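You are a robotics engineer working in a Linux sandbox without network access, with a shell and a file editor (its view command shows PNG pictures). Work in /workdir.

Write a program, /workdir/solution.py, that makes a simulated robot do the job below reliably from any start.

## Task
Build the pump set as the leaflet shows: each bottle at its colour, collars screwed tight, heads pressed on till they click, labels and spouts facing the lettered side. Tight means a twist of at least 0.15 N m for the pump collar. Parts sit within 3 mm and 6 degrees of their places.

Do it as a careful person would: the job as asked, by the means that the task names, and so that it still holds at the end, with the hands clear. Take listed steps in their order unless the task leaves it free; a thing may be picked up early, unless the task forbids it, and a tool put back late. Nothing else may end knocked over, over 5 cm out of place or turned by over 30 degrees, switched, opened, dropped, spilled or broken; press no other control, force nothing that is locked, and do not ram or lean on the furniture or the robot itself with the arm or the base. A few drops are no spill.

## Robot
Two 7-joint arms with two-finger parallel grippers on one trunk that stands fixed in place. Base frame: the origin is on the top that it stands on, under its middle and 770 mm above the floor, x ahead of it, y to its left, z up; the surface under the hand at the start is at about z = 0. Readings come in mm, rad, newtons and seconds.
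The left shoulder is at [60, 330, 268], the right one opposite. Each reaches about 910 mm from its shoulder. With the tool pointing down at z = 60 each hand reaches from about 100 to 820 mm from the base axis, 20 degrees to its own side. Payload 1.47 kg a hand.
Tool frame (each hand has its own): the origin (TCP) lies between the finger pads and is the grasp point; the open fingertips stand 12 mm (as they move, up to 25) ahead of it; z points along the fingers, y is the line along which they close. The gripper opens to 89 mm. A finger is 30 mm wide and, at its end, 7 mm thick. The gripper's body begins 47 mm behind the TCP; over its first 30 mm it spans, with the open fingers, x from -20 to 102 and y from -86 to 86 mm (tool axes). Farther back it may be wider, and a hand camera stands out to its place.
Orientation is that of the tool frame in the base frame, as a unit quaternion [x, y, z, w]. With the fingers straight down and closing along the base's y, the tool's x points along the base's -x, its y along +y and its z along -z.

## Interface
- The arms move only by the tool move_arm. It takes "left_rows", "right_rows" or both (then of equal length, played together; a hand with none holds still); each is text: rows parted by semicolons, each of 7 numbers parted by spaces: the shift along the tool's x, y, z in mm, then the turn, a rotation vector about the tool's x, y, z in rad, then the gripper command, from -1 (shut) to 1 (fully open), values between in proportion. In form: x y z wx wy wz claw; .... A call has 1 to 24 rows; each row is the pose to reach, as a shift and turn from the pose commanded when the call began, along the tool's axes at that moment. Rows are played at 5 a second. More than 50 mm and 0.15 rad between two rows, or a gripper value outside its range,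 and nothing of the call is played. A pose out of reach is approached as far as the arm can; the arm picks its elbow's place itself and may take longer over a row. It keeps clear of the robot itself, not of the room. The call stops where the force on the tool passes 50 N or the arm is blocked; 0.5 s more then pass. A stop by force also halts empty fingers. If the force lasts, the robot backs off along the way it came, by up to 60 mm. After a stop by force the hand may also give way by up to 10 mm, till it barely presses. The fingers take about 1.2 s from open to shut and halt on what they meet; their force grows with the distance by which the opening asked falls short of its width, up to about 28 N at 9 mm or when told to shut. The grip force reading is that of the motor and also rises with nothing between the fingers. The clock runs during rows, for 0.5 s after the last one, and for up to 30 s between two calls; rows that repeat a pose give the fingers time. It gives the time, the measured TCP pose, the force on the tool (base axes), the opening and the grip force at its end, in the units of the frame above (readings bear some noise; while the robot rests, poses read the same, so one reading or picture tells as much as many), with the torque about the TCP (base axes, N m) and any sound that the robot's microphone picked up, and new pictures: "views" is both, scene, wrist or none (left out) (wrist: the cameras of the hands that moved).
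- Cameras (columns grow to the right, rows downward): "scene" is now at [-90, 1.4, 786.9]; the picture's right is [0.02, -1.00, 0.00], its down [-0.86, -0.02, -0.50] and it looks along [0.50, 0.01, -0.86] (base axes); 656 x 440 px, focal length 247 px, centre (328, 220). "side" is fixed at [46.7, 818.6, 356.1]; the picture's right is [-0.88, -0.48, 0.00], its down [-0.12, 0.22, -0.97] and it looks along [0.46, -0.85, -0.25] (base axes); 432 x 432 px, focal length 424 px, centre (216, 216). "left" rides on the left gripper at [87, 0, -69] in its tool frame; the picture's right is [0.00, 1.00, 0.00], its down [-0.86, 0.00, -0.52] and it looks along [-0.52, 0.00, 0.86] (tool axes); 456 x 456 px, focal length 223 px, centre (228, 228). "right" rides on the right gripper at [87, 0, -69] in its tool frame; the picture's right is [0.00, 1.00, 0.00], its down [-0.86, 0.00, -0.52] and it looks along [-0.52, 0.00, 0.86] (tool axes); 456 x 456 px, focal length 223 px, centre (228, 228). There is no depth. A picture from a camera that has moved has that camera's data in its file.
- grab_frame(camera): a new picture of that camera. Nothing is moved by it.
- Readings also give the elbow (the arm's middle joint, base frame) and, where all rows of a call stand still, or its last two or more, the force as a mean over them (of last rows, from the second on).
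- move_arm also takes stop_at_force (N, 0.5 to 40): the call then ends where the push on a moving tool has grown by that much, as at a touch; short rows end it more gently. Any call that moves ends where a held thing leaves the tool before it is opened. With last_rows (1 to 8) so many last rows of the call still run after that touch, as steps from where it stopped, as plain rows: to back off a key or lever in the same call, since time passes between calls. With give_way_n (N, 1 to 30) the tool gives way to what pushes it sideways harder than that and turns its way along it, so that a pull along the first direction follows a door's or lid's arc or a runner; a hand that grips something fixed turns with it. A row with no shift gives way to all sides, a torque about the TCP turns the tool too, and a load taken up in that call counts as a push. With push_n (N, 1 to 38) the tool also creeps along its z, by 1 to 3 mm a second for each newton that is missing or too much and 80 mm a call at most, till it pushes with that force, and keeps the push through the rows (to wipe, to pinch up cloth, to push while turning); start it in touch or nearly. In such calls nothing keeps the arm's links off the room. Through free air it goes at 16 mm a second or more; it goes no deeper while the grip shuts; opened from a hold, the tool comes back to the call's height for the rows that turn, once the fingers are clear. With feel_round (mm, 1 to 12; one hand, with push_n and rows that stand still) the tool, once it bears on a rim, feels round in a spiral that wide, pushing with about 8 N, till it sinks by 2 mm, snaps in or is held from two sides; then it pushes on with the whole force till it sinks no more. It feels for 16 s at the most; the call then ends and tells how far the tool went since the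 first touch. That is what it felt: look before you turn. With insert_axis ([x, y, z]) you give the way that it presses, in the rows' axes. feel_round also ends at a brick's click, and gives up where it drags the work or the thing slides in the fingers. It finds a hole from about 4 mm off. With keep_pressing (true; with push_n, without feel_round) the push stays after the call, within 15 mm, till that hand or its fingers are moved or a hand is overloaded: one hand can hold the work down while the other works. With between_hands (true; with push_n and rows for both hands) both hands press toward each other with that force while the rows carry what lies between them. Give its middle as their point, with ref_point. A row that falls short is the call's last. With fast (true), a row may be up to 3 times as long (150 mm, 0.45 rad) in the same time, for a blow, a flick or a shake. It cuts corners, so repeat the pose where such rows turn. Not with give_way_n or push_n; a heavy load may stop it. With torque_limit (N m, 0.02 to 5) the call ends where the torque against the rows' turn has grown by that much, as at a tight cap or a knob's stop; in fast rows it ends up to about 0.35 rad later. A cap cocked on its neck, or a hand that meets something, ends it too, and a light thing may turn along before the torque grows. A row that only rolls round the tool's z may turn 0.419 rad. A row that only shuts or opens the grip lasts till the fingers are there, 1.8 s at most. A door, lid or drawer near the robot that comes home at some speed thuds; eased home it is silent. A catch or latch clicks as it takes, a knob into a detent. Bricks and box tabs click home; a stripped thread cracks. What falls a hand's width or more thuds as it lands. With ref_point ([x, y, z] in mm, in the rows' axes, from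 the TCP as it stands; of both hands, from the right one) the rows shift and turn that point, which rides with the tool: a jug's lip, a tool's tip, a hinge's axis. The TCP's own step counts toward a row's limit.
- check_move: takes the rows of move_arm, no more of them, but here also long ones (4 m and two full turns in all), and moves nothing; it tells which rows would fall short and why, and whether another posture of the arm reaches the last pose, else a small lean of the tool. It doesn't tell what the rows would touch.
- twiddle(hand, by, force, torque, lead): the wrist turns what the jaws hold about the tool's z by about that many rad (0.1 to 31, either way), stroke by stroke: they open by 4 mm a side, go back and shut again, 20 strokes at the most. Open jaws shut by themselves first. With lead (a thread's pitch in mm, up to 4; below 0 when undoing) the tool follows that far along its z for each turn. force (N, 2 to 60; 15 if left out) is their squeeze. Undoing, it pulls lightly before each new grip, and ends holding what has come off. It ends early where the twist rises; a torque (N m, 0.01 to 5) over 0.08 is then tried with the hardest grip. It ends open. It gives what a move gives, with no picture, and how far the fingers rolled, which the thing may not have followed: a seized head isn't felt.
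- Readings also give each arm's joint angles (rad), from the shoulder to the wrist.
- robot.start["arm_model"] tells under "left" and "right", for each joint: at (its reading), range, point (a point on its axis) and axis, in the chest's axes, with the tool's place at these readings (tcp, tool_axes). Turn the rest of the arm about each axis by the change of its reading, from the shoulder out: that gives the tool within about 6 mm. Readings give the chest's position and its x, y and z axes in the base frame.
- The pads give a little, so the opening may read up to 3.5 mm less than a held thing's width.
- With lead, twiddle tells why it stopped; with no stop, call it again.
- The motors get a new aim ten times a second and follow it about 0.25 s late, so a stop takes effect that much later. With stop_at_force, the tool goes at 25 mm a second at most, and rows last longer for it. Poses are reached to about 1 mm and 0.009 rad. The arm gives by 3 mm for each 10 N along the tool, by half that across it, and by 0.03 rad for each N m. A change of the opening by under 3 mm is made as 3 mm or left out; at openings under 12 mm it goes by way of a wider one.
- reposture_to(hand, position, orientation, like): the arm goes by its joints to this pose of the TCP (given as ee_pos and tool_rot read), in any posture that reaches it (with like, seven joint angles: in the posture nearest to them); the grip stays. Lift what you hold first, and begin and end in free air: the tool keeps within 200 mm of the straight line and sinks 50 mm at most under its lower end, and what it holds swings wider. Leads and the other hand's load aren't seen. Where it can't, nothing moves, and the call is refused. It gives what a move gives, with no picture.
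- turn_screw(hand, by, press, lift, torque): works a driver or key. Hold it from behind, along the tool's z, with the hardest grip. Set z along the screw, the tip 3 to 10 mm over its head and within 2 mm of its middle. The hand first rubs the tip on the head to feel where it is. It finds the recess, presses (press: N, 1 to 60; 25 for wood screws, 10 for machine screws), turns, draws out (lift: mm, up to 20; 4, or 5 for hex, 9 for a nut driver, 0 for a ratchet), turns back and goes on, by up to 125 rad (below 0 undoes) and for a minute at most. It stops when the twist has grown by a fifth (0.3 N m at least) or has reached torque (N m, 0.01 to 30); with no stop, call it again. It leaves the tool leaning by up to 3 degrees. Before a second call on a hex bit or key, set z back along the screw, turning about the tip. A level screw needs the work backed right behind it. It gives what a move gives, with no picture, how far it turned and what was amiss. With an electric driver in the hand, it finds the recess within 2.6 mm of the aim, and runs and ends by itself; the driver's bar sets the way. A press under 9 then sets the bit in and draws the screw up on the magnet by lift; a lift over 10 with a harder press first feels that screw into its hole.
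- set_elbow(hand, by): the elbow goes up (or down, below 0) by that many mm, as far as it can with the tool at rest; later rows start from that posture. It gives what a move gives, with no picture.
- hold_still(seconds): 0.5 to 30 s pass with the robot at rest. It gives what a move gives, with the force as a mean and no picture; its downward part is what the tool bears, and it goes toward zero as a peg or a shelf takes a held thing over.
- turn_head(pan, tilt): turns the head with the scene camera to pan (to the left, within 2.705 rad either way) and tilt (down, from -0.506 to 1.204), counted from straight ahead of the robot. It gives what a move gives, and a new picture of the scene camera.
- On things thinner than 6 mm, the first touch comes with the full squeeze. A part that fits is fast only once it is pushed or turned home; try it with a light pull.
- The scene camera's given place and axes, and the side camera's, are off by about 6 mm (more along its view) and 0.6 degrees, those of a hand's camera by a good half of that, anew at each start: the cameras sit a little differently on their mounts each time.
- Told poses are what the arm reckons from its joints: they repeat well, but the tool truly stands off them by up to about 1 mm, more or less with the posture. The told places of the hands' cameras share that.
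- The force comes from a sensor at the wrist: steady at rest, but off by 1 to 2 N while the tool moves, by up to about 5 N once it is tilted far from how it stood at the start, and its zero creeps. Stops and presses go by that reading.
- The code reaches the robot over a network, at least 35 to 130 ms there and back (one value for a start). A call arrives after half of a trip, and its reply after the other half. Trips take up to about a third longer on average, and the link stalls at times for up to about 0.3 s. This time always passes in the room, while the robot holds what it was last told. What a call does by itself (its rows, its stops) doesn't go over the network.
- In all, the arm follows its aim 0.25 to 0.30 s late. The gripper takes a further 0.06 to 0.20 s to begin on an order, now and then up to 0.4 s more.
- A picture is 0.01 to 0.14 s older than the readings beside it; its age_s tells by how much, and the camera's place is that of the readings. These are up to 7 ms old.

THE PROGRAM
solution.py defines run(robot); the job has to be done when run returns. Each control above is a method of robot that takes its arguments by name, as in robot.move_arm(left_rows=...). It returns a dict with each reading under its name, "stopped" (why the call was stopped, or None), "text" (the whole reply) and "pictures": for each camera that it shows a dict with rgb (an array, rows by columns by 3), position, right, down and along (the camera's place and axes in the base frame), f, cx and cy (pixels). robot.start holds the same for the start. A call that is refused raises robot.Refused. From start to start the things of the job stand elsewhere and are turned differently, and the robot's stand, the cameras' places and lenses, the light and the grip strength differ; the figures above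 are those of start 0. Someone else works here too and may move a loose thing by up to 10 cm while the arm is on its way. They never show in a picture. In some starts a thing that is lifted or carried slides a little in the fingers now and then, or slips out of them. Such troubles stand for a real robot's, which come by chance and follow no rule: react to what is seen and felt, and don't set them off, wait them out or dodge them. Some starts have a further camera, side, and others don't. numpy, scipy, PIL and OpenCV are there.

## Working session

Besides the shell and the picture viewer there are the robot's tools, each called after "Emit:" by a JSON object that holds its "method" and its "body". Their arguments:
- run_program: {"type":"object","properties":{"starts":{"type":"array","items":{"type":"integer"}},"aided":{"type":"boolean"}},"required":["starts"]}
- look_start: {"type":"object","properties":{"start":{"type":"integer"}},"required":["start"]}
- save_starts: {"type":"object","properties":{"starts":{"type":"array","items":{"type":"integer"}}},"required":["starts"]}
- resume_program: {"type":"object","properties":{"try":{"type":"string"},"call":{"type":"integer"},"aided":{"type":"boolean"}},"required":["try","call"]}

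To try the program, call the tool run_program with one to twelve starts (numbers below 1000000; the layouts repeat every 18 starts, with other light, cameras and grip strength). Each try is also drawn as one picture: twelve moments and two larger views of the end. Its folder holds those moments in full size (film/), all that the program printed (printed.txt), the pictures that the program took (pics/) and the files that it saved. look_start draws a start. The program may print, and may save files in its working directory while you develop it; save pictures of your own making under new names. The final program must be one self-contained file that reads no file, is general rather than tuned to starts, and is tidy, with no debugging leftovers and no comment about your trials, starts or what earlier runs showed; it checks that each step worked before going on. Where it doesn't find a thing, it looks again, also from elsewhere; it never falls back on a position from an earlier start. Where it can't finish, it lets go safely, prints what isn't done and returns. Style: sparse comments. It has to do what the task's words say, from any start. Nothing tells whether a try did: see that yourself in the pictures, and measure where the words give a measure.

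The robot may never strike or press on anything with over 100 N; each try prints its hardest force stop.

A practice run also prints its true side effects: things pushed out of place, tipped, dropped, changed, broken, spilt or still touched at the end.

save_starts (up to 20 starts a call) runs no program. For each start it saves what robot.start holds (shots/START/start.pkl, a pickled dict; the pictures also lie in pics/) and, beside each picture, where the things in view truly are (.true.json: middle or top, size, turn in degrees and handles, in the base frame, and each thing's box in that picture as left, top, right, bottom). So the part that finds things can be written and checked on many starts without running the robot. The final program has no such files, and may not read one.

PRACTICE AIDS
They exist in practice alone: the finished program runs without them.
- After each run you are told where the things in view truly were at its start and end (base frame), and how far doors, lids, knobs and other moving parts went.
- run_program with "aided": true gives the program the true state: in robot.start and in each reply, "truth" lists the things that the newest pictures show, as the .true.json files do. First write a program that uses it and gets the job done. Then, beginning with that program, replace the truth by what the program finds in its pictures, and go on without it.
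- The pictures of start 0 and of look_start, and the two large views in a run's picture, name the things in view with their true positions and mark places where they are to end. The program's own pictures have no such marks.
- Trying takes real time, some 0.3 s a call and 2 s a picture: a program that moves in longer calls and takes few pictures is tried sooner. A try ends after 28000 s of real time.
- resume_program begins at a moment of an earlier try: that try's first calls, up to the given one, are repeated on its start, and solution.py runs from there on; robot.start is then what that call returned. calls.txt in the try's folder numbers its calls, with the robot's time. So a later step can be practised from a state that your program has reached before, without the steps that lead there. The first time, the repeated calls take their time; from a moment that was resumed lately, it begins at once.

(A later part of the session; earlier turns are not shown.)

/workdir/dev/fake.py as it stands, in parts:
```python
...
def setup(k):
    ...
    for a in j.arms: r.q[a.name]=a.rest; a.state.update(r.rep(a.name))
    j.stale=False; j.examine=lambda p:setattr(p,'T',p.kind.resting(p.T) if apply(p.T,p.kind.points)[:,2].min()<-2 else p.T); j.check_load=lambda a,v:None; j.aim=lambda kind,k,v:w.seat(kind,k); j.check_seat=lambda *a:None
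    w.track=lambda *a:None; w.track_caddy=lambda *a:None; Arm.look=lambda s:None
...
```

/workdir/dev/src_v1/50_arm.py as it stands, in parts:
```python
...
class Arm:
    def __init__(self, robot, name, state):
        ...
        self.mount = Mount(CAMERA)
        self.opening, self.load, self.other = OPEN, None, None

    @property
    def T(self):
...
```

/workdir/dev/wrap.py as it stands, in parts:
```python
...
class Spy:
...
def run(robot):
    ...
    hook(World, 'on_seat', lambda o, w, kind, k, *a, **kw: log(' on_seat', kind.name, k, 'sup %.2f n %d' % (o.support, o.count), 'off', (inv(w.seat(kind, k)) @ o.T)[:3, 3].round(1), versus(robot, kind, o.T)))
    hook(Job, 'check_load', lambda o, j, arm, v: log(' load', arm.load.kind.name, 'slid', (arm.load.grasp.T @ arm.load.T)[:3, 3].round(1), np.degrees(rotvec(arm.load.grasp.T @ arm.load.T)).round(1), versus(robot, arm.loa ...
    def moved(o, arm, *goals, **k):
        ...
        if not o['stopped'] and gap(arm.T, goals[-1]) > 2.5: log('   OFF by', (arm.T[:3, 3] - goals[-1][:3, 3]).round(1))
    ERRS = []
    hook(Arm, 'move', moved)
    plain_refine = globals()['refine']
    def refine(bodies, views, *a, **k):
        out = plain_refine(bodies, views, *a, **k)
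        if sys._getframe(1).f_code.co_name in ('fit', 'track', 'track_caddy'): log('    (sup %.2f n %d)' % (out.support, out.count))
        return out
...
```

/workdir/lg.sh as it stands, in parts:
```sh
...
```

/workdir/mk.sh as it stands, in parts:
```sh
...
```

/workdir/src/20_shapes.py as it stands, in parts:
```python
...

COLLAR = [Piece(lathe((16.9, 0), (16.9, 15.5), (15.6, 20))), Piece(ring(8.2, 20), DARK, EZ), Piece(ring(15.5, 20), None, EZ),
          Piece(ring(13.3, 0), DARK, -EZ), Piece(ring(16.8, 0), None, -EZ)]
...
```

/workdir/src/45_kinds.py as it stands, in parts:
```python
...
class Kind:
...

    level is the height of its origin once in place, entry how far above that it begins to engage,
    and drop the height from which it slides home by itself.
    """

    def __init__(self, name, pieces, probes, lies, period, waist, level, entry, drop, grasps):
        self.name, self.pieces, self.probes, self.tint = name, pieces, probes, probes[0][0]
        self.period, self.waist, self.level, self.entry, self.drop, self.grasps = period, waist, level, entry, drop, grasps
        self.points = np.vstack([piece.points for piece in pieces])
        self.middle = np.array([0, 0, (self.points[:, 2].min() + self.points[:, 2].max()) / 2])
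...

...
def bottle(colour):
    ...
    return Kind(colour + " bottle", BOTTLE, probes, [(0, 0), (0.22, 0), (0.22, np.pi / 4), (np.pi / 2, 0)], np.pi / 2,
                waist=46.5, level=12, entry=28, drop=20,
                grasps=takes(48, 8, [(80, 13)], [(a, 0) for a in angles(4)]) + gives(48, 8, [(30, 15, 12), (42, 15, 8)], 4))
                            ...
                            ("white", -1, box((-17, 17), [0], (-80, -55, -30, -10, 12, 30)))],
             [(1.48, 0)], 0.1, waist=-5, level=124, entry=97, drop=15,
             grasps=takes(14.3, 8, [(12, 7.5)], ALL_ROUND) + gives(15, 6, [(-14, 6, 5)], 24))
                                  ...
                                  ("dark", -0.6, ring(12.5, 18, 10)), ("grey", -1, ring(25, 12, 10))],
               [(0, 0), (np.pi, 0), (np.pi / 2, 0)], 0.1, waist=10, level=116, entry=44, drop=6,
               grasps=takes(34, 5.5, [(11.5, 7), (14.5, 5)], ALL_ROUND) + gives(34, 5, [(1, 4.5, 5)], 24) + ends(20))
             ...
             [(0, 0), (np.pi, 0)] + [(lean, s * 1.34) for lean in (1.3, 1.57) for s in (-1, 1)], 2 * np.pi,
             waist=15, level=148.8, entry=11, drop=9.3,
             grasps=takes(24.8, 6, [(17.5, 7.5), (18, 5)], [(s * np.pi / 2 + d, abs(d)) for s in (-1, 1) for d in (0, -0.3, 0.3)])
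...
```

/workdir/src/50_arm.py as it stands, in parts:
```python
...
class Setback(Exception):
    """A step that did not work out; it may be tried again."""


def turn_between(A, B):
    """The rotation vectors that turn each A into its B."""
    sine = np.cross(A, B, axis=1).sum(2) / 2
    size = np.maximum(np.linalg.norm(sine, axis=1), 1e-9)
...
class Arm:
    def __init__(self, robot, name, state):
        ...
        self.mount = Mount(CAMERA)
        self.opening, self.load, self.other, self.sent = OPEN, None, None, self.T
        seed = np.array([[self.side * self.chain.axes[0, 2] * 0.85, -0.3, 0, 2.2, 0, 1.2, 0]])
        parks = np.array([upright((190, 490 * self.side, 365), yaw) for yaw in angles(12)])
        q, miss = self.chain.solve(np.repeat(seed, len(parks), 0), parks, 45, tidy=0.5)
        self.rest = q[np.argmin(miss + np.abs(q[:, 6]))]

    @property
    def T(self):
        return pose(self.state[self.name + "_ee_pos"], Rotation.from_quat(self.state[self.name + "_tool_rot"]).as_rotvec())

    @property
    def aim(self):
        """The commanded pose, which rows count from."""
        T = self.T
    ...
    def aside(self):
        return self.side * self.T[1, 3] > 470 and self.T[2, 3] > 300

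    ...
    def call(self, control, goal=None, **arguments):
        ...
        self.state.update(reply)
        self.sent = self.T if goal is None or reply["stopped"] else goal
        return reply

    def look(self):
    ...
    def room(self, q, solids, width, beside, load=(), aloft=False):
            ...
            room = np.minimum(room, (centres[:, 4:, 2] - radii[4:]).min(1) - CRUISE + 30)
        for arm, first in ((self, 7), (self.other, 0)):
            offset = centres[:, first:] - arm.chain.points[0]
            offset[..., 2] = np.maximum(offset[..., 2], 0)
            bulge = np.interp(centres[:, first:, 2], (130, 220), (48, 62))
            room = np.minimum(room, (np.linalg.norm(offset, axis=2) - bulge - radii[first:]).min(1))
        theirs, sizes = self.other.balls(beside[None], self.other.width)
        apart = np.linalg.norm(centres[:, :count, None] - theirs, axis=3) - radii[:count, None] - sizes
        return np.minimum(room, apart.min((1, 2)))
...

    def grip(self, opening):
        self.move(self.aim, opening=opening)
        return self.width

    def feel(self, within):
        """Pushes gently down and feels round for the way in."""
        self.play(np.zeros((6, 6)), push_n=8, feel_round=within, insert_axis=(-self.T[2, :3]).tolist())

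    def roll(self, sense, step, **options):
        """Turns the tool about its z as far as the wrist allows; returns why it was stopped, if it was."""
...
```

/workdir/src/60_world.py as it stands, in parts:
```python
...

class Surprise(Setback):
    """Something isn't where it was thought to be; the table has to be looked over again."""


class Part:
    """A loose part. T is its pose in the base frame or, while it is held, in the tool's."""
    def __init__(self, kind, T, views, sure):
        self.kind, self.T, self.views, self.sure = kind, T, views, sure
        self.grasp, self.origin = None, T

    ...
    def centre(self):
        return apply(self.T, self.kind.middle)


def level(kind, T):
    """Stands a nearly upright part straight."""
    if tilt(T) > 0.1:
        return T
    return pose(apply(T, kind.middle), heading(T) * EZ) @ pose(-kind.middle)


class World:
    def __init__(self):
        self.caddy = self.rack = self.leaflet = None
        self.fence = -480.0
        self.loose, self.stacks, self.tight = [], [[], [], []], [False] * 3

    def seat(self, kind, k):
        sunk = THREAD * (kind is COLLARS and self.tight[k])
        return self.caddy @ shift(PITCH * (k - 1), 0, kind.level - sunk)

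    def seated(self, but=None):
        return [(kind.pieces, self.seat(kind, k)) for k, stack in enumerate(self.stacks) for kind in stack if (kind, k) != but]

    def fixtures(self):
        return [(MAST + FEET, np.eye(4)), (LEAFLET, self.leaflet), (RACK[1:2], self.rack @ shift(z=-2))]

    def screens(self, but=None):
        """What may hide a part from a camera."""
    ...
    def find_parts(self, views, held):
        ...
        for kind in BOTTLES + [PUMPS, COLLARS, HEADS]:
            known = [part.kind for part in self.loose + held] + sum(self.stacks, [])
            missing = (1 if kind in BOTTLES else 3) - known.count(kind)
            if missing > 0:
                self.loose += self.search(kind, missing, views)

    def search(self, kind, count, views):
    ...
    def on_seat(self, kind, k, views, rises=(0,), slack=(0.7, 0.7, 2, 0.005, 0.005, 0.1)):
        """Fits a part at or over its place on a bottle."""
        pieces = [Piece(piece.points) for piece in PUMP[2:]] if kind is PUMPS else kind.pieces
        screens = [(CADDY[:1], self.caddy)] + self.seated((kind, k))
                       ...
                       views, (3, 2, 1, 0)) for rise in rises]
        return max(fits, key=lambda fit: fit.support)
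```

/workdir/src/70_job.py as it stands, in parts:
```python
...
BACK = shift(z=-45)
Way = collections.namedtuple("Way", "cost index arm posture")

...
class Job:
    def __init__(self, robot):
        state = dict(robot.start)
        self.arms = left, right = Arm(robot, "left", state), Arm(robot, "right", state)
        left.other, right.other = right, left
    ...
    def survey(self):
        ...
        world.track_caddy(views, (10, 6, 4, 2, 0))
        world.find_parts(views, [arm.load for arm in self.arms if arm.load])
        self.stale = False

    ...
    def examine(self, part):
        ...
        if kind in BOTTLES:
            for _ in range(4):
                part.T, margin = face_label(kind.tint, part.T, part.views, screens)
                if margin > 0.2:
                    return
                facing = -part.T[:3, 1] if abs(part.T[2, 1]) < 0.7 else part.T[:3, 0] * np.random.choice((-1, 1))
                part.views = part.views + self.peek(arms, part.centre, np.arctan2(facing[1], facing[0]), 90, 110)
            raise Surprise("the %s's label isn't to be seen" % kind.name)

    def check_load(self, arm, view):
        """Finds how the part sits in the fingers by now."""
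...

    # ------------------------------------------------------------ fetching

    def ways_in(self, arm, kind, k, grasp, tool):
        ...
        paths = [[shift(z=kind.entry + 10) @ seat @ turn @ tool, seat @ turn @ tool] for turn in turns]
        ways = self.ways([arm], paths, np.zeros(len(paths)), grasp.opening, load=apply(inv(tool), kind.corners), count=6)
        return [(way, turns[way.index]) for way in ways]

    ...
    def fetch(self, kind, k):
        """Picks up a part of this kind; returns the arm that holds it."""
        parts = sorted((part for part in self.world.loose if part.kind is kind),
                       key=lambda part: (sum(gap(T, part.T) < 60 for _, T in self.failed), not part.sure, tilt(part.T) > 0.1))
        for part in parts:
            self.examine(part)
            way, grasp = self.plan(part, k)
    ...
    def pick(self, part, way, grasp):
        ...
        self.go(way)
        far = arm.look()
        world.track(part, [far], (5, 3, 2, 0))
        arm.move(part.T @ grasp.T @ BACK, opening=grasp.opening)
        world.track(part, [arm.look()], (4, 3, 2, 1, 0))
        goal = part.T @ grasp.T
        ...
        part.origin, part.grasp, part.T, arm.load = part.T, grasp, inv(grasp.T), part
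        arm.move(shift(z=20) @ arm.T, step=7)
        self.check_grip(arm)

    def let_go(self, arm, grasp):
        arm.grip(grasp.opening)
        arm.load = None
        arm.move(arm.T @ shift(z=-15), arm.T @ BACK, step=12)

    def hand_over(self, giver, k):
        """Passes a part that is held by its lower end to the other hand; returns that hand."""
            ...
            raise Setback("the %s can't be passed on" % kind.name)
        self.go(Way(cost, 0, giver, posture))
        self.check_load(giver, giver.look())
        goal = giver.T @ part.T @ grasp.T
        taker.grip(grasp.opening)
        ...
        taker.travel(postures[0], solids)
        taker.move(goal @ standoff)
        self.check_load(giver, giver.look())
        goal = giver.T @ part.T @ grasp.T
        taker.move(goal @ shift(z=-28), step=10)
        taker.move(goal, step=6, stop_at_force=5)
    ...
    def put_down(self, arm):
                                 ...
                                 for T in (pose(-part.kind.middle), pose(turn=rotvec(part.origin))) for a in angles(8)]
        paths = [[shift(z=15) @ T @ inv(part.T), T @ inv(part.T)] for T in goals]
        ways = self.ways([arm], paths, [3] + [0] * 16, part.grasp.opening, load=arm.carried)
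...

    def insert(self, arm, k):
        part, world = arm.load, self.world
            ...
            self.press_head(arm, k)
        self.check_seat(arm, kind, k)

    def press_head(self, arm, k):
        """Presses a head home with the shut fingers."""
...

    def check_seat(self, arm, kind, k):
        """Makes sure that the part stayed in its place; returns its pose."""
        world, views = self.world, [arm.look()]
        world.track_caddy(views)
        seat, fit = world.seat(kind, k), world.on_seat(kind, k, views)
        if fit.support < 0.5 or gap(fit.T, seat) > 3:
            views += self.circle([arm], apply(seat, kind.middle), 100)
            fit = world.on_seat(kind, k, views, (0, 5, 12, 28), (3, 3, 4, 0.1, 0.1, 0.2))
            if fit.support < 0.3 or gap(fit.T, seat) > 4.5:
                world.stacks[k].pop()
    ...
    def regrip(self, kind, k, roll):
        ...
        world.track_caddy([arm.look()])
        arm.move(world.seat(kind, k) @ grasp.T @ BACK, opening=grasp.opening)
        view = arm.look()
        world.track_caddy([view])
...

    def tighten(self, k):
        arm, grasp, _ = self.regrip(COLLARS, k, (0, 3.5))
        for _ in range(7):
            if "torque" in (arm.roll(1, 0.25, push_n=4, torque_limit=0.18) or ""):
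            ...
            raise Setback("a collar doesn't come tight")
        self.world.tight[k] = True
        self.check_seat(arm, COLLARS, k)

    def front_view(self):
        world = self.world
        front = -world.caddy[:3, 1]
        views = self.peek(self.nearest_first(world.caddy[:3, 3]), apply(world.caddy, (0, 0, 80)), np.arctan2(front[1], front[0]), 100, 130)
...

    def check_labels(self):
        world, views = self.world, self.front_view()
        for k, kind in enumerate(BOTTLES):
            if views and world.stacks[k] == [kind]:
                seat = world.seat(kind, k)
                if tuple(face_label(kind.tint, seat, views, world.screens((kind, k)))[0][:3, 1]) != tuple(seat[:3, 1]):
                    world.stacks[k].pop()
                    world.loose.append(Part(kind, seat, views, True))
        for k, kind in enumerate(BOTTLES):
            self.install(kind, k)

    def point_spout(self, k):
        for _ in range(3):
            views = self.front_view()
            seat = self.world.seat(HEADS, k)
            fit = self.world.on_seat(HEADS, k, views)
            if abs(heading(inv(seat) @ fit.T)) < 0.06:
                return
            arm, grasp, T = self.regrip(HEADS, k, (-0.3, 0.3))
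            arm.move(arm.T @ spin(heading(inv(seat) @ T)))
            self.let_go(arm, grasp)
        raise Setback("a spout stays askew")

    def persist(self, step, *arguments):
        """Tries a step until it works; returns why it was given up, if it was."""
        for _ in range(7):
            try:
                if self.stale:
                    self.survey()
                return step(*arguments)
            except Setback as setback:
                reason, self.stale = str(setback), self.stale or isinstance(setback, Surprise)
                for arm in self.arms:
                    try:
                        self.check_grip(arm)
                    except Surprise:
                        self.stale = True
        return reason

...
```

View /workdir/pics/p1.png

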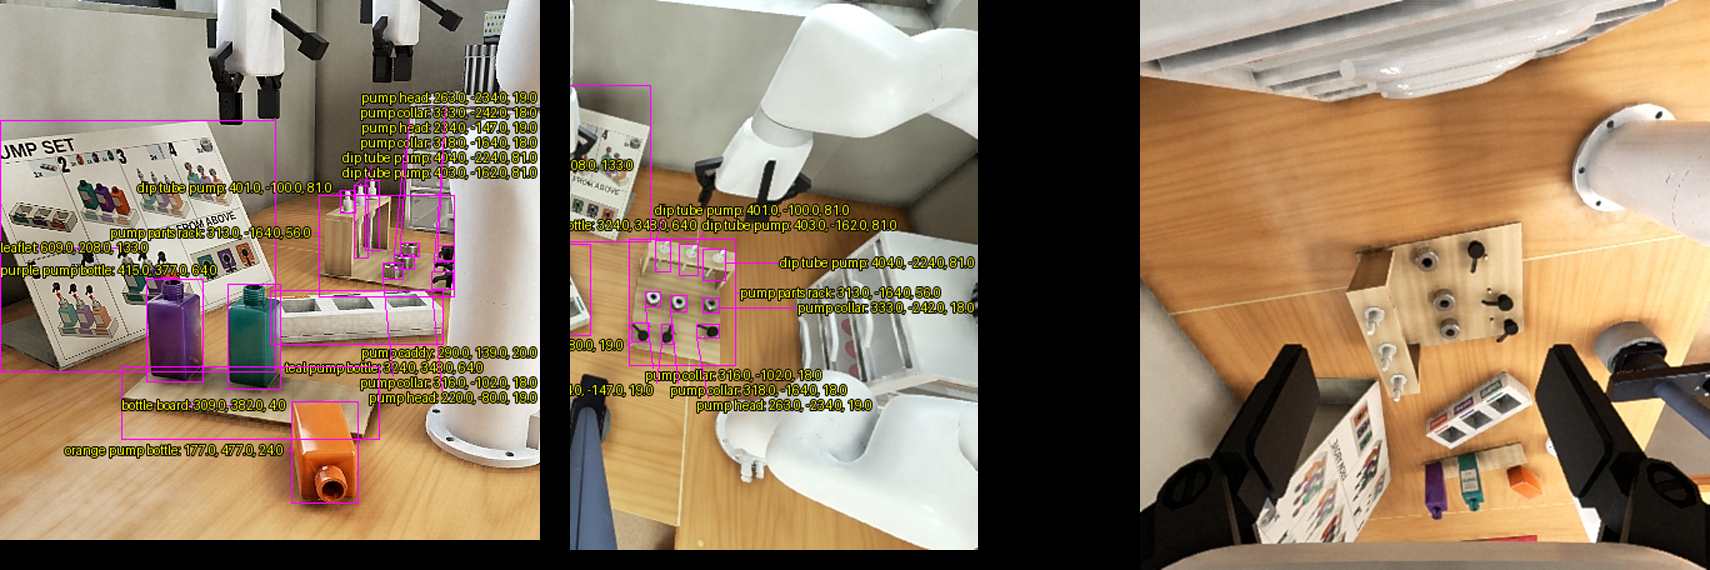

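```bash
cd /workdir; for f in runs/01[79]_*/log.txt; do echo $f; awk '/shot/{tag=$5} /on_seat head/{print substr(tag,1,5),$3,"s"$5,"n"$7,$(NF-2),$NF}' $f | tr '\n' '|'; echo; done; ./lg.sh 019_start0 436 475 200
```

```text
runs/017_start0/log.txt

runs/017_start1/log.txt
look< 0 s0.71 n94 87.4/88.0 0.1/2.0|look< 1 s0.89 n98 86.5/87.0 0.1/3.0|look< 2 s0.67 n92 89.2/89.0 0.1/2.0|look< 0 s0.96 n23 86.8/88.0 0.1/1.0|look< 1 s0.95 n57 87.4/87.0 0.1/3.0|look< 2 s0.89 n19 89.0/89.0 0.1/2.0|
runs/017_start5/log.txt
look< 0 s0.72 n95 -1.5/-2.0 0.1/4.0|look< 1 s0.91 n103 -1.2/-1.0 0.0/2.0|look< 2 s0.98 n100 -1.1/-1.0 0.0/1.0|look< 0 s0.94 n17 -3.1/-2.0 0.0/3.0|look< 1 s0.87 n55 -1.1/-1.0 0.0/1.0|look< 2 s1.00 n3 0.5/-1.0 0.0/1.0|
runs/019_start0/log.txt
check 0 s0.96 n79 26.9/27.0 0.1/1.0|check 1 s0.96 n78 27.5/27.0 0.1/0.0|check 2 s0.96 n77 33.0/33.0 0.1/1.0|peek< 0 s0.00 n0 27.7/27.0 0.1/1.0|peek< 1 s0.96 n55 27.7/27.0 0.1/0.0|peek< 2 s1.00 n3 27.9/33.0 0.1/1.0|
runs/019_start13/log.txt

runs/019_start17/log.txt

runs/019_start2/log.txt
check 0 s0.99 n77 -130.5/-131.0 0.0/1.0|check 1 s0.96 n75 -130.7/-131.0 0.1/1.0|check 2 s0.95 n79 -131.2/-130.0 0.0/1.0|peek< 0 s0.61 n56 -129.8/-131.0 0.0/1.0|peek< 1 s0.90 n59 -130.9/-131.0 0.0/1.0|peek< 2 s0.86 n28 -130.6/-130.0 0.0/1.0|
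runs/019_start4/log.txt
check 0 s0.85 n78 120.1/120.0 0.1/2.0|check 1 s0.95 n81 120.6/120.0 0.0/0.0|check 2 s0.87 n79 120.0/120.0 0.0/1.0|peek< 0 s0.90 n20 119.4/121.0 0.1/2.0|peek< 1 s0.96 n56 120.6/120.0 0.1/0.0|peek< 2 s0.94 n17 119.5/120.0 0.0/1.0|
runs/019_start9/log.txt
check 0 s0.97 n74 -139.9/-140.0 0.1/1.0|check 1 s0.99 n73 -140.1/-140.0 0.1/1.0|check 2 s0.89 n72 -140.4/-140.0 0.1/4.0|peek< 0 s0.00 n0 -140.1/-140.0 0.1/1.0|peek< 1 s0.60 n60 -140.0/-140.0 0.1/1.0|peek< 2 s0.74 n27 -140.5/-140.0 0.1/4.0|
  #436 [772.7] r repo swing<travel<go<hand_over p[213.8, -116.9, 340.0] w16.8 F[0, 0, 0]  
   REFUSED reposture_to swing<travel<go<hand_over it found no way there; nothing moved {'hand': 'right', 'position': [330.48, -15.96, 405.69], 'like': [0.24, 0.08, 0.0, 2.48, 1.8, 2.15, -1.38], 'orien
  #437 [774.2] r repo swing<swing<travel<go<hand_over<in p[249.7, -45.6, 385.6] w16.8 F[0, 0, 1]  
   REFUSED reposture_to swing<swing<travel<go<hand_over it found no way there; nothing moved {'hand': 'right', 'position': [330.48, -15.96, 405.69], 'like': [0.24, 0.08, 0.0, 2.48, 1.8, 2.15, -1.38], 
  #438 [775.4] r repo swing<swing<swing<travel<go<hand_o p[285.1, -24.5, 400.7] w16.8 F[0, 0, 0]  
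  #439 [776.5] r repo swing<swing<swing<travel<go<hand_o p[331.1, -15.8, 406.0] w16.8 F[0, 0, 1]  
  #440 shot 100 right hand_over
 load head slid [ 0.1 -0.2  0.4] [ 0.7 -7.  10.6] [321.6  -0.2 434.4] err [-0.4  0.8 -0.6] yaw -19.0/-27.0 tilt 52.2/47.0
  #441 [778.1] l mv grip<hand_over p[190.3, 490.0, 364.9] w36.4 F[0, 0, -1]  
  #442 [780.6] l repo swing<travel<hand_over p[320.1, 80.7, 483.8] w36.4 F[-1, 0, 0]  
  #443 [781.4] l mv hand_over p[320.0, 80.8, 483.6] w36.4 F[0, 0, 0]  
  #444 shot 101 right hand_over
 load head slid [-0.1 -0.3  0.4] [ 0.6 -6.6 10.5] [321.3  -0.2 434.4] err [-0.7  0.8 -0.6] yaw -19.3/-27.0 tilt 52.1/47.0
  #445 [783.2] l mv hand_over p[324.2, 48.0, 457.6] w36.4 F[0, 0, 0]  
  #446 [785.0] l mv hand_over p[327.2, 26.3, 440.3] w36.4 F[0, 0, -1] {'stop': 5} 
  #447 [786.5] l mv grip<hand_over p[328.2, 26.6, 441.1] w25.2 F[2, 1, 0]  
  #448 [787.5] r mv grip<let_go<hand_over p[330.6, -15.3, 406.0] w26.8 F[0, 0, 1]  
  #449 [789.2] r mv let_go<hand_over p[345.2, -49.2, 381.1] w26.8 F[0, 0, 1]  
  #450 [790.0] r mv hand_over p[354.7, -71.9, 365.0] w26.8 F[0, 0, 1]  
  #451 [791.0] r mv travel<park<go<insert p[355.2, -71.5, 405.6] w26.8 F[0, 0, 1]  
  #452 [794.2] r repo swing<travel<park<go<insert<instal p[421.7, -198.5, 462.6] w26.8 F[0, 0, 1]  
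  #453 [796.3] r repo swing<travel<park<go<insert<instal p[189.8, -489.3, 364.7] w26.8 F[0, 0, 1]  
  #454 [798.7] l repo swing<travel<go<insert p[433.2, 98.2, 235.4] w25.2 F[-1, 0, 0]  
  #455 shot 102 left insert
 load head slid [ 0.1 -2.8 -2.8] [-2.2 -0.4 -5.1] [439.6  83.3 209.4] err [ 0.6 -1.7 -1.6] yaw 22.8/27.0 tilt 2.2/8.0
 caddy [366.9  63.3  19.5] err [ 0.9  0.3 -0.5] yaw 27.7/28.0 tilt 0.1/0.0
 on_seat collar 2 sup 0.85 n 93 off [-0.5  0.2 -0. ] [432.   97.6 119.3] err [ 0.   0.6 -0.7] yaw 27.8/116.0 tilt 0.1/0.0
  #456 [800.2] l mv insert p[431.8, 98.5, 206.6] w25.2 F[-1, 0, 0]  
  #457 shot 103 left insert
 load head slid [-0.4 -2.9 -2.9] [-2.6 -0.3 -4.8] [438.6  84.9 180. ] err [ 1.6 -1.1 -1. ] yaw 28.2/32.0 tilt 0.5/9.0
 caddy [367.4  63.1  19.5] err [ 1.4  0.1 -0.5] yaw 27.7/28.0 tilt 0.1/0.0
 on_seat collar 2 sup 0.91 n 97 off [-0.3 -0.1  0. ] [432.9  97.2 119.4] err [ 0.9  0.2 -0.6] yaw 27.8/116.0 tilt 0.1/0.0
  #458 [801.9] l mv insert p[433.6, 98.4, 206.7] w25.2 F[-1, 0, 0]  
  #459 [803.6] l mv insert p[433.1, 97.9, 191.7] w25.2 F[0, 0, 0] {'stop': 4} stopped in row 5 (left hand): TOUCH
  #460 [805.7] l mv insert p[434.9, 96.9, 187.9] w24.4 F[-3, 1, 13] {'stop': 26} 
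   OFF by [ 1.8 -1.   9.6]
  #461 [807.4] l mv grip<let_go<insert p[434.9, 96.9, 188.0] w36.9 F[-1, 0, 0]  
  #462 [809.0] l mv let_go<insert p[434.2, 96.6, 224.7] w36.9 F[0, 0, 0]  
   OFF by [-1.9  1.2 -8.3]
  #463 [810.5] l mv press_head<insert p[434.1, 97.5, 219.9] w0.0 F[-1, 0, 0]  
  #464 [814.7] l mv press_head<insert p[435.4, 96.0, 196.0] w0.0 F[-4, 1, 18] {'stop': 32} heard: snap
   OFF by [ 2.1 -1.4 10.7]
  #465 [815.6] l mv press_head<insert p[431.3, 98.9, 209.3] w0.0 F[-1, 0, 0]  
   OFF by [ -2.    1.5 -11. ]
  #466 [817.2] l mv grip<press_head<insert p[431.4, 98.9, 209.4] w40.0 F[-1, 0, 0]  
  #467 shot 104 left check_seat<insert
 caddy [367.1  63.2  19.4] err [ 1.1  0.2 -0.6] yaw 27.7/28.0 tilt 0.1/0.0
 on_seat head 2 sup 0.96 n 77 off [-1.  -0.1  0.3] [439.6  85.4 159.8] err [ 0.6 -0.6 -0.2] yaw 33.0/33.0 tilt 0.1/1.0
== call 467 t 817 cpu 76 point_spout [0]
  #468 [818.4] l mv travel<go<peek<front_view<point_sp p[431.6, 98.8, 225.9] w40.0 F[0, 1, 0]  
  #469 [819.5] l repo swing<travel<go<peek<front_view<po p[431.4, 98.9, 280.5] w40.0 F[0, 0, 0]  
  #470 [824.0] l repo swing<travel<go<peek<front_view<po p[414.6, -24.9, 226.2] w40.0 F[0, 0, 0]  
  #471 [824.9] l mv peek<front_view<point_spout p[414.0, -25.6, 209.4] w40.0 F[0, 0, 0]  
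  #472 shot 105 left peek<front_view<point_spout
 caddy [366.7  64.2  19.4] err [ 0.7  1.2 -0.6] yaw 27.7/28.0 tilt 0.1/0.0
 on_seat head 0 sup 0.00 n 0 off [0. 0. 0.] [307.9  17.5 159.7] err [ 0.9  0.5 -0.3] yaw 27.7/27.0 tilt 0.1/1.0
== call 472 t 825 cpu 76 point_spout [1]
  #473 [826.1] l mv travel<go<peek<front_view<point_sp p[414.8, -25.3, 226.4] w40.0 F[0, 0, 0]  
  #474 [827.0] l repo swing<travel<go<peek<front_view<po p[413.7, -24.5, 226.4] w40.0 F[0, 0, 0]  
  #475 [827.8] l mv peek<front_view<point_spout p[414.0, -24.8, 209.4] w40.0 F[0, 0, 0]  
```

```bash
cd /workdir; cp -r src dev/src_v1; python3 - <<'EOF'
def edit(path, *pairs):
    s=open(path).read()
    for a,b in pairs:
        assert s.count(a)==1,(path,a,s.count(a))
        s=s.replace(a,b)
    open(path,'w').write(s)

edit('src/20_shapes.py',
("""COLLAR = [Piece(lathe((16.9""","""PUMP_TOP = [Piece(piece.points) for piece in PUMP[2:]]

COLLAR = [Piece(lathe((16.9"""))

edit('src/45_kinds.py',
("""    level is the height of its origin once in place, entry how far above that it begins to engage,
    and drop the height from which it slides home by itself.
""","""    level is the height of its origin once in place, entry how far above that it begins to engage,
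    drop the height from which nothing more can catch it, and play how far off its axis it still goes in.
"""),
("lies, period, waist, level, entry, drop, grasps):","lies, period, waist, level, entry, drop, play, grasps):"),
("""        self.period, self.waist, self.level, self.entry, self.drop, self.grasps = period, waist, level, entry, drop, grasps
""","""        self.period, self.waist, self.grasps = period, waist, grasps
        self.level, self.entry, self.drop, self.play = level, entry, drop, play
"""),
("entry=28, drop=20,","entry=28, drop=20, play=2,"),
("entry=97, drop=15,","entry=97, drop=15, play=3,"),
("entry=44, drop=6,","entry=44, drop=6.5, play=0.8,"),
("entry=11, drop=9.3,","entry=11, drop=9.3, play=1,"))

edit('src/50_arm.py',
("""    \"\"\"A step that did not work out; it may be tried again.\"\"\"
""","""    \"\"\"A step that did not work out; it may be tried again.\"\"\"


class Surprise(Setback):
    \"\"\"Something isn't where it was thought to be; the table has to be looked over again.\"\"\"
"""),
("""        self.opening, self.load, self.other, self.sent = OPEN, None, None, self.T
""","""        self.opening, self.load, self.other = OPEN, None, None
        self.aim = self.T  # the commanded pose, which rows count from
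"""),
("""        seed = np.array([[self.side * self.chain.axes[0, 2] * 0.85, -0.3, 0, 2.2, 0, 1.2, 0]])
        parks = np.array([upright((190, 490 * self.side, 365), yaw) for yaw in angles(12)])
        q, miss = self.chain.solve(np.repeat(seed, len(parks), 0), parks, 45, tidy=0.5)
""","""        seeds = np.array([(self.side * self.chain.axes[0, 2] * 0.85, -0.3, 0, 2.2, 0, 1.2, j7) for j7 in (-2, 0, 2)])
        q, miss = self.chain.solve(seeds, np.array([upright((200, 475 * self.side, 370), 0)] * 3), 45, tidy=0.5)
"""),
("""    @property
    def aim(self):
        \"\"\"The commanded pose, which rows count from.\"\"\"
        T = self.T
        return self.sent if gap(self.sent, T) < 3 and norm(rotvec(inv(T) @ self.sent)) < 0.03 else T

""",""),
("self.side * self.T[1, 3] > 470 and self.T[2, 3] > 300","np.abs(self.q - self.rest).max() < 0.1"),
("""        self.sent = self.T if goal is None or reply["stopped"] else goal
        return reply
""","""        short = goal is None or reply["stopped"] or "out of reach" in reply["text"] or gap(goal, self.T) > 15
        self.aim = self.T if short else goal
        if self.load and self.width < 4:
            name, self.load = self.load.kind.name, None
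            raise Surprise("the %s slipped from the fingers" % name)
        return reply
"""),
("""        for arm, first in ((self, 7), (self.other, 0)):
""","""        for arm, first, margin in ((self, 7, 0), (self.other, 0, 78)):
"""),
("bulge = np.interp(centres[:, first:, 2], (130, 220), (48, 62))","bulge = np.interp(centres[:, first:, 2], (130, 220), (48, 62)) + margin"),
("""        apart = np.linalg.norm(centres""","""        sizes[:4] += 50
        apart = np.linalg.norm(centres"""),
("""    def grip(self, opening):
""","""    def reach(self, goal, **options):
        self.move(goal, **options)
        if gap(self.T, goal) > 4:
            raise Setback("the %s hand doesn't get where it should" % self.name)

    def grip(self, opening):
"""),
("""    def feel(self, within):
        \"\"\"Pushes gently down and feels round for the way in.\"\"\"
        self.play(np.zeros((6, 6)), push_n=8, feel_round=within, insert_axis=(-self.T[2, :3]).tolist())

""",""))

edit('src/60_world.py',
("""class Surprise(Setback):
    \"\"\"Something isn't where it was thought to be; the table has to be looked over again.\"\"\"


""",""),
("self.grasp, self.origin = None, T","self.grasp, self.origin, self.tries = None, T, 0"),
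("""        return apply(self.T, self.kind.middle)
""","""        return apply(self.T, self.kind.middle)

    def follow_in_hand(self, view):
        \"\"\"Finds how the part sits in the fingers by now.\"\"\"
        kind, taken = self.kind, inv(self.grasp.T)
        pieces = PUMP[:2] + PUMP_TOP if kind is PUMPS else kind.pieces
        screens = [(finger_pads(view.width) + finger_backs(view.width) + PALM, np.eye(4))]
        flat, crooked = (0.7, 0.2, 1, 0.006, 0.03, 0.04 if kind is HEADS else 0.006), (1.5, 1, 1.5, 0.08, 0.08, 0.08)

        def fit(T, slack, *rounds):
            for spans in rounds:
                body = refine([Body(pieces, T, slack, self.grasp.pinch, True, screens)], [view], spans)
                T = body.T
            moved = min(np.linalg.norm(apply(T - before, kind.corners), axis=1).max() for before in (self.T, taken))
            body.merit = body.support - 0.09 * moved / np.sqrt(body.count + 1) - 0.1 * (slack is crooked)
            return body

        fits = [fit(T, flat, (3, 2, 1, 0)) for T in (self.T, taken)]
        if max(body.support for body in fits) < 0.88:
            pinch = apply(self.T, self.grasp.pinch)
            fits += [fit(pose(pinch + (x, 0, z), turn * EY) @ pose(-pinch) @ self.T, flat, (6, 4, 3), (2, 1, 0))
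                     for x in (0, -5, 5) for z in (0, 6, -5) for turn in (0, -0.15, 0.15)]
            fits += [fit(body.T, crooked, (4, 3, 2, 1, 0)) for body in sorted(fits, key=lambda body: -body.merit)[:3]]
        best = max(fits, key=lambda body: body.merit)
        if best.support > 0.35:
            self.T = best.T
"""),
("self.fence = -480.0","self.fence = -400.0"),
("pieces = [Piece(piece.points) for piece in PUMP[2:]] if kind is PUMPS else kind.pieces","pieces = PUMP_TOP if kind is PUMPS else kind.pieces"))

s=open('src/70_job.py').read()
a=s.index("    def check_load(self, arm, view):"); b=s.index("    # ------------------------------------------------------------ fetching")
s=s[:a]+'''    def check_load(self, arm):
        """Makes sure how the part sits in the fingers; returns the picture."""
        part, view = arm.load, arm.look()
        if abs(arm.width - part.grasp.width) > 5:
            self.put_down(arm)
            raise Surprise("the %s has turned in the fingers" % part.kind.name)
        part.follow_in_hand(view)
        return view

'''+s[b:]
a=s.index("    def insert(self, arm, k):"); b=s.index("    def press_head(self, arm, k):")
s=s[:a]+'''    def lower(self, arm, goal):
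        """Lowers the load to its place; where it catches, it is lifted and tried a little aside. Tells whether it went in."""
        kind = arm.load.kind

        def left():
            return arm.T[2, 3] - goal[2, 3]

        if arm.move(shift(z=-2.5) @ goal, step=5, stop_at_force=4)["stopped"]:
            for hop in HOPS:
                caught, aside = left(), pose(kind.play * hop) @ goal
                if caught < kind.drop:
                    break
                arm.move(shift(z=2) @ arm.aim, shift(z=caught + 2) @ aside)
                arm.move(shift(z=caught - 3.6) @ aside, step=1.4, stop_at_force=3)
                if kind.drop < left() < caught - 2:
                    arm.move(shift(z=-2.5) @ aside, step=5, stop_at_force=4)
        if left() > kind.drop:
            arm.move(shift(z=max(kind.entry + 9 - left(), 0)) @ arm.aim, step=10)
            return False
        return True

    def insert(self, arm, k):
        part, world = arm.load, self.world
        kind = part.kind
        ways = self.ways_in(arm, kind, k, part.grasp, inv(part.T))
        if not ways or part.tries == 3:
            self.put_down(arm)
            raise Setback("the %s can't be brought to its place as it is held" % kind.name)
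        way, turn = ways[0]
        part.tries += 1
        self.failed.append((arm.name, world.seat(kind, k) @ turn @ inv(part.T)))
        self.go(way)
        hover = shift(z=kind.entry + 9)
        for _ in range(4):
            goal = self.aim(kind, k, self.check_load(arm)) @ turn @ inv(part.T)
            there = gap(arm.T, hover @ goal) < 3
            arm.reach(hover @ goal, step=30)
            if there:
                break
        if not self.lower(arm, goal):
            raise Setback("the %s didn't go in" % kind.name)
        left, home = arm.T[2, 3] - goal[2, 3], kind is not HEADS
        if not home:
            home = clicked(arm.move(shift(z=-left - 8) @ arm.aim, step=2, stop_at_force=26))
            arm.move(arm.T)
        elif left > 2:
            arm.move(shift(z=-left - 2.5) @ arm.aim, step=5, stop_at_force=8)
        self.let_go(arm, part.grasp)
        world.stacks[k].append(kind)
        if not home:
            self.press_head(arm, k)
        self.check_seat(arm, kind, k)
        self.failed.pop()

'''+s[b:]
a=s.index("    def front_view(self):"); b=s.index("    def steps(self):")
s=s[:a]+'''    def check_labels(self):
        """Looks at the bottles from the lettered side, and sets any anew that shows no label there."""
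        world = self.world
        for k, kind in enumerate(BOTTLES):
            self.install(kind, k)
        front, arms = -world.caddy[:3, 1], self.nearest_first(world.caddy[:3, 3])
        views = self.peek(arms, apply(world.caddy, (0, 0, 80)), np.arctan2(front[1], front[0]), 100, 130)
        if views:
            world.track_caddy(views)
        for k, kind in enumerate(BOTTLES):
            seat = world.seat(kind, k)
            if between(face_label(kind.tint, seat, views, world.screens((kind, k)))[0][:3, 1], seat[:3, 1]) > 1:
                world.stacks[k].pop()
                world.loose.append(Part(kind, seat, views, True))
                raise Setback("the %s's label faces another way" % kind.name)

    def point_spout(self, k):
        world = self.world
        self.install(HEADS, k)
        for _ in range(3):
            seat = world.seat(HEADS, k)
            arms, front = self.nearest_first(seat[:3, 3]), -seat[:3, 1]
            views = self.peek(arms, apply(seat, HEADS.middle), np.arctan2(front[1], front[0]), 0, 70)
            if abs(heading(inv(seat) @ self.check_seat(HEADS, k, views))) < 0.045:
                return
            arm, grasp, T = self.regrip(HEADS, k, (-0.3, 0.3))
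            arm.move(arm.aim @ spin(heading(inv(world.seat(HEADS, k)) @ T)))
            self.let_go(arm, grasp)
        raise Setback("a spout stays askew")

    def persist(self, step, *arguments):
        """Tries a step until it works; returns why it was given up, if it was."""
        for _ in range(10):
            try:
                if self.stale:
                    self.survey()
                return step(*arguments)
            except (Setback, self.robot.Refused) as setback:
                reason, self.stale = str(setback), self.stale or isinstance(setback, Surprise)
        return reason

'''+s[b:]
open('src/70_job.py','w').write(s)
edit('src/70_job.py',
("""Way = collections""","""HOPS = np.vstack([ring(1, 0, 6)[[0, 3, 1, 4, 2, 5]], ring(2, 0, 12)[np.arange(12) * 5 % 12]])
Way = collections"""),
("        state = dict(robot.start)\n","        self.robot, state = robot, dict(robot.start)\n"),
("""        world.find_parts(views, [arm.load for arm in self.arms if arm.load])
""","""        held = [arm.load for arm in self.arms if arm.load]
        world.find_parts(views, held)
        for k, stack in enumerate(world.stacks):
            for kind in [BOTTLES[k], PUMPS, COLLARS, HEADS][len(stack):][:1]:
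                if world.missing(kind, held):
                    centre = apply(world.seat(kind, k), kind.middle)
                    world.search_seat(kind, k, self.circle(self.nearest_first(centre) or self.arms, centre, 110))
"""),
("""            for _ in range(4):
                part.T, margin = face_label(kind.tint, part.T, part.views, screens)
                if margin > 0.2:
                    return
                facing = -part.T[:3, 1] if abs(part.T[2, 1]) < 0.7 else part.T[:3, 0] * np.random.choice((-1, 1))
                part.views = part.views + self.peek(arms, part.centre, np.arctan2(facing[1], facing[0]), 90, 110)
            raise Surprise("the %s's label isn't to be seen" % kind.name)
""","""            part.T, margin = face_label(kind.tint, part.T, part.views, screens)
            for side in (1, -1, 1):
                if margin < 0.2:
                    facing = -part.T[:3, 1] if abs(part.T[2, 1]) < 0.7 else side * part.T[:3, 0]
                    part.views = part.views + self.peek(arms, part.centre, np.arctan2(facing[1], facing[0]), 90, 110)
                    part.T, margin = face_label(kind.tint, part.T, part.views, screens)
"""),
("""        ways = self.ways([arm], paths, np.zeros(len(paths)), grasp.opening, load=apply(inv(tool), kind.corners), count=6)
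""","""        across = [0.5 * kind.round * abs((turn @ tool)[0, 0]) for turn in turns]
        ways = self.ways([arm], paths, across, grasp.opening, load=apply(inv(tool), kind.corners), count=6)
"""),
("""        parts = sorted((part for part in self.world.loose if part.kind is kind),
                       key=lambda part: (sum(gap(T, part.T) < 60 for _, T in self.failed), not part.sure, tilt(part.T) > 0.1))
        for part in parts:
""","""        parts = sorted((part for part in self.world.loose if part.kind is kind),
                       key=lambda part: (sum(gap(T, part.T) < 60 for _, T in self.failed), not part.sure, tilt(part.T) > 0.1))
        for part in [part for part in parts if gap(part.T, self.world.seat(kind, k)) < 40] or parts:
"""),
("        arm.move(part.T @ grasp.T @ BACK, opening=grasp.opening)\n","        arm.reach(part.T @ grasp.T @ BACK, opening=grasp.opening)\n"),
("""        far = arm.look()
        world.track(part, [far], (5, 3, 2, 0))
""","""        world.track(part, [arm.look()], (5, 3, 2, 0))
"""),
("""        arm.move(shift(z=20) @ arm.T, step=7)
        self.check_grip(arm)
""","""        arm.move(shift(z=20) @ arm.aim, step=7)
"""),
("""        arm.grip(grasp.opening)
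        arm.load = None
        arm.move(arm.T @ shift(z=-15), arm.T @ BACK, step=12)
""","""        arm.load = None
        arm.grip(grasp.opening)
        arm.move(arm.aim @ shift(z=-15), arm.aim @ BACK, step=12)
"""),
("""        self.go(Way(cost, 0, giver, posture))
        self.check_load(giver, giver.look())
""","""        self.go(Way(cost, 0, giver, posture))
        self.check_load(giver)
"""),
("""        taker.move(goal @ standoff)
        self.check_load(giver, giver.look())
        goal = giver.T @ part.T @ grasp.T
""","""        taker.reach(goal @ standoff)
"""),
("""paths = [[shift(z=15) @ T @ inv(part.T), T @ inv(part.T)] for T in goals]""","""paths = [[shift(z=40) @ T @ inv(part.T), T @ inv(part.T)] for T in goals]"""),
("""    def check_seat(self, arm, kind, k):
        \"\"\"Makes sure that the part stayed in its place; returns its pose.\"\"\"
        world, views = self.world, [arm.look()]
        world.track_caddy(views)
        seat, fit = world.seat(kind, k), world.on_seat(kind, k, views)
        if fit.support < 0.5 or gap(fit.T, seat) > 3:
            views += self.circle([arm], apply(seat, kind.middle), 100)
            fit = world.on_seat(kind, k, views, (0, 5, 12, 28), (3, 3, 4, 0.1, 0.1, 0.2))
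""","""    def check_seat(self, kind, k, views):
        \"\"\"Makes sure that the part stayed in its place; returns its pose.\"\"\"
        world = self.world
        if views:
            world.track_caddy(views)
        seat, fit = world.seat(kind, k), world.on_seat(kind, k, views)
        if fit.support < 0.5 or gap(fit.T, seat) > 3:
            views = views + self.circle(self.nearest_first(seat[:3, 3]), apply(seat, kind.middle), 100)
            fit = world.near_seat(kind, k, views)
"""),
("        self.check_seat(arm, kind, k)\n","        self.check_seat(kind, k, [arm.look()])\n"),
("        self.check_seat(arm, COLLARS, k)\n","        self.check_seat(COLLARS, k, [arm.look()])\n"),
("        arm.move(world.seat(kind, k) @ grasp.T @ BACK, opening=grasp.opening)\n","        arm.reach(world.seat(kind, k) @ grasp.T @ BACK, opening=grasp.opening)\n"),
("""    def tighten(self, k):
""","""    def tighten(self, k):
        self.install(COLLARS, k)
"""),
("with contextlib.suppress(Setback, arm.robot.Refused):","with contextlib.suppress(Setback, self.robot.Refused):"),
)
edit('src/60_world.py',
("""            known = [part.kind for part in self.loose + held] + sum(self.stacks, [])
            missing = (1 if kind in BOTTLES else 3) - known.count(kind)
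            if missing > 0:
                self.loose += self.search(kind, missing, views)
""","""            if self.missing(kind, held):
                self.loose += self.search(kind, self.missing(kind, held), views)

    def missing(self, kind, held):
        known = [part.kind for part in self.loose + held] + sum(self.stacks, [])
        return max((1 if kind in BOTTLES else 3) - known.count(kind), 0)
"""),
("""        return max(fits, key=lambda fit: fit.support)
""","""        return max(fits, key=lambda fit: fit.support)

    def near_seat(self, kind, k, views):
        return self.on_seat(kind, k, views, (0, 5, 12, 28), (3, 3, 4, 0.1, 0.1, 0.2))

    def search_seat(self, kind, k, views):
        \"\"\"Adds a part that has come to lie at its place to the loose ones.\"\"\"
        fit = self.near_seat(kind, k, views)
        if fit.support > 0.55:
            self.loose.append(Part(kind, fit.T, views, True))
"""))
EOF
grep -n "check_grip\|\.sent\|front_view\|feel" src/*.py dev/wrap.py dev/fake.py
```

```text
dev/fake.py:28:    w.on_seat=lambda kind,k,*a:Body([],w.seat(kind,k)); j.check_labels=j.front_view
```

```bash
cd /workdir; cat > dev/ed.py <<'EOF'
def edit(path, *pairs):
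    s=open('/workdir/'+path).read()
    for a,b in pairs:
        assert s.count(a)==1,(path,a,s.count(a))
        s=s.replace(a,b)
    open('/workdir/'+path,'w').write(s)
EOF
cd dev; python3 - <<'EOF'
from ed import edit
edit('src/50_arm.py',
("""np.array([upright((200, 475 * self.side, 370), 0)] * 3), 45""","""np.array([self.home] * 3), 45"""),
("""        seeds = np.array([(self.side * self.chain""","""        self.home = upright((200, 475 * self.side, 370), 0)
        seeds = np.array([(self.side * self.chain"""),
("np.abs(self.q - self.rest).max() < 0.1","gap(self.T, self.home) < 20"))
edit('src/70_job.py',
("""        self.install(COLLARS, k)
""",""),
("""        self.world.tight[k] = True
        self.check_seat(COLLARS, k, [arm.look()])
""","""        self.world.tight[k] = True
        fit = self.world.on_seat(COLLARS, k, [arm.look()], (0, THREAD))
        if fit.support > 0.6 and fit.T[2, 3] > self.world.seat(COLLARS, k)[2, 3] + 2.5:
            self.world.tight[k] = False
            raise Setback("a collar isn't all the way down")
"""))
edit('dev/wrap.py',("lambda o, j, arm, v: log(' load'","lambda o, j, arm: log(' load'"),
("""        if sys._getframe(1).f_code.co_name in ('fit', 'track', 'track_caddy'): log""","""        if sys._getframe(1).f_code.co_name == 'fit': SUPS.append(out)
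        if sys._getframe(1).f_code.co_name in ('track', 'track_caddy'): log"""),
("    ERRS = []\n","""    ERRS, SUPS = [], []
    def followed(o, part, view):
        best = [b for b in SUPS if b.T is part.T]
        log('    first %.2f' % SUPS[0].support, 'best %.2f n %d' % (best[0].support, best[0].count) if best else 'kept', 'of', len(SUPS)); SUPS.clear()
    hook(Part, 'follow_in_hand', followed)
"""))
edit('dev/fake.py',("j.check_load=lambda a,v:None","j.check_load=lambda a:None"),("j.check_seat=lambda *a:None","j.check_seat=lambda kind,k,v:w.seat(kind,k)"),("j.check_labels=j.front_view","j.check_labels=lambda:None"))
EOF
export OMP_NUM_THREADS=1 OPENBLAS_NUM_THREADS=1; (python3 fake.py 0,1,2,3,4,5,6,7,8 > f1.txt 2>&1 & python3 fake.py 9,10,11,12,13,14,15,16,17 > f2.txt 2>&1; wait); cat f1.txt f2.txt
```

```text
0 18s 244 tL0.7>0.1 pL0.1>0.5 oLg6.1>1.6>1.0 dR0.1>0.3 dR0.1>0.3 dR0.1>0.5 cR0.7>0.3 cR0.8>0.5 cR2.4>0.9 hL1.3>0.2 hL0.6>0.3 hRg5.5>1.5>0.6
1 19s 227 tL0.2>0.3 pL0.3>0.1 oL0.9>0.4 dR0.5>0.2 dR0.1>0.3 dR0.1>0.8 cR0.4>0.1 cR0.6>0.4 cR0.6>0.7 hR1.3>0.4 hR0.1>0.7 hRg5.9>2.5>0.6
2 23s 250 tL0.8>0.3 pL0.2>0.2 oL3.1>1.0 dL0.9>0.1 dR0.5>0.4 dR0.1>0.4 cR1.7>0.8 cR0.5>0.4 cR2.8>0.9 hL1.2>0.2 hR3.0>0.7 hRg5.9>3.2>0.9
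3 16s 225 tL0.9>0.4 pL0.1>0.3 oL2.2>0.5 dR0.5>0.2 dR0.1>0.3 dR0.1>0.4 cR1.1>0.2 cL5.6>0.5 cR1.8>0.6 hR2.1>0.3 hL1.5>0.1 hR2.5>0.6
4 17s 245 tL0.5>0.4 pL0.1>0.2 oL2.4>0.3 dR0.5>0.1 dR0.1>0.3 dR0.1>0.4 cR0.2>0.2 cR0.6>0.4 cR0.9>0.7 hL1.0>0.5 hR2.6>0.4 hRx13.3 FAIL(the head lies awkwardly) hRg4.8>4.5>1.4
5 14s 215 tL0.5>0.2 pL0.1>0.5 oL2.1>0.3 dR0.5>0.2 dR0.1>0.2 dR0.1>0.2 cR0.2>0.3 cR3.9>0.6 cR1.6>0.6 hR1.2>0.5 hR1.7>0.2 hL1.3>0.2
6 14s 227 tL1.2>0.3 pL0.2>0.2 oLg6.0>1.3>0.5 dR0.1>0.3 dR0.1>0.2 dR0.1>0.2 cR1.6>0.4 cR1.7>0.4 cR0.5>0.3 hR2.3>0.5 hR2.8>0.3 hR2.2>0.3
7 20s 247 tL0.9>0.4 pLg4.1>1.5>1.0 oL3.8>0.7 dL0.5>0.4 dR0.5>0.4 dR0.1>0.5 cL1.5>0.4 cL2.2>0.5 cL1.1>0.3 hR2.4>0.7 hR3.0>1.0 hRg4.4>2.1>0.6
8 13s 214 tL0.2>0.1 pL0.8>0.6 oL2.6>0.3 dR0.5>0.1 dR0.1>0.1 dR0.1>0.2 cR0.2>0.2 cR3.4>0.5 cR0.7>0.2 hR0.6>0.2 hR1.2>0.2 hR1.9>0.3
9 16s 252 tL0.2>0.4 pL0.1>0.2 oLg5.2>2.2>1.8 dR0.1>0.3 dR0.1>0.2 dR0.1>0.2 cR0.9>0.2 cR2.7>0.4 cR1.8>0.4 hR1.8>0.2 hRg5.8>2.9>0.7 hRg9.5>2.1>0.7
10 22s 240 tL0.9>0.1 pL0.2>0.3 oL2.6>0.3 dR0.5>0.3 dR0.1>0.3 dR0.1>1.1 cR1.3>0.4 cR2.3>0.6 cR0.7>1.1 hL1.3>0.2 hL0.7>0.3 hRg7.3>2.5>1.3
11 24s 248 tL0.1>0.1 pL0.1>0.4 oL2.3>1.1 dR0.5>0.4 dR0.1>0.4 dR0.1>0.5 cR1.2>0.6 cR0.6>0.5 cR5.4>0.8 hR2.1>0.6 hL1.1>0.2 hLx12.5 FAIL(the head lies awkwardly) hLg5.5>4.6>1.5
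12 27s 247 tL1.0>0.4 pL0.1>0.1 oL3.0>0.3 dR0.5>1.2 dR0.1>0.5 dR0.1>0.3 cR0.9>0.9 cL0.4>0.1 cL0.9>0.2 hL0.6>0.2 hR2.3>0.6 hRx12.4 FAIL(the head lies awkwardly) hRg4.9>4.5>1.0
    short left [13.60289072] [[ 0.6 -0.3  0.2  2.6 -3.  -0.8 -2.2]] ['roll', 'tighten']
13 20s 236 tL2.4>0.9 pL1.0>1.0 oL3.2>2.4 dL0.5>0.4 dL0.5>1.4 dL1.3>2.0 cR3.4>1.3 cL2.4>0.7 cR1.3>2.5 hR3.8>1.5 hR0.5>0.8 hR1.7>1.4
14 16s 228 tL0.1>0.2 pL0.1>0.5 oLg5.8>2.0>1.1 dR0.1>0.4 dR0.1>0.3 dR0.1>0.3 cR0.5>0.4 cR0.2>0.2 cR1.2>0.2 hR2.5>0.5 hR1.3>0.4 hR3.2>0.6
15 16s 236 tL0.1>0.1 pLg4.2>2.7>1.9 oL3.0>0.3 dR0.5>0.6 dR0.1>0.3 dR0.1>0.3 cR0.1>0.6 cR3.1>0.6 cR4.1>0.6 hR0.9>0.7 hR1.8>0.3 hRg4.2>3.6>1.4
16 15s 220 tL0.1>0.2 pL0.3>0.3 oL1.9>0.7 dL0.6>0.3 dR0.5>0.7 dR0.1>0.4 cR0.0>1.4 cL1.2>0.5 cR8.5>1.0 hR0.1>1.7 hR0.1>0.6 hR1.0>0.4
17 14s 226 tL0.8>0.7 pL0.1>0.4 oLg6.0>2.0>1.2 dR0.1>0.4 dR0.1>0.5 dR0.1>1.2 cR0.9>0.4 cR0.6>0.5 cR1.5>0.9 hL2.6>0.4 hL0.5>0.3 hL0.5>0.2
```

```bash
cd /workdir; ./mk.sh dev
```

```text
1851 solution.py
```

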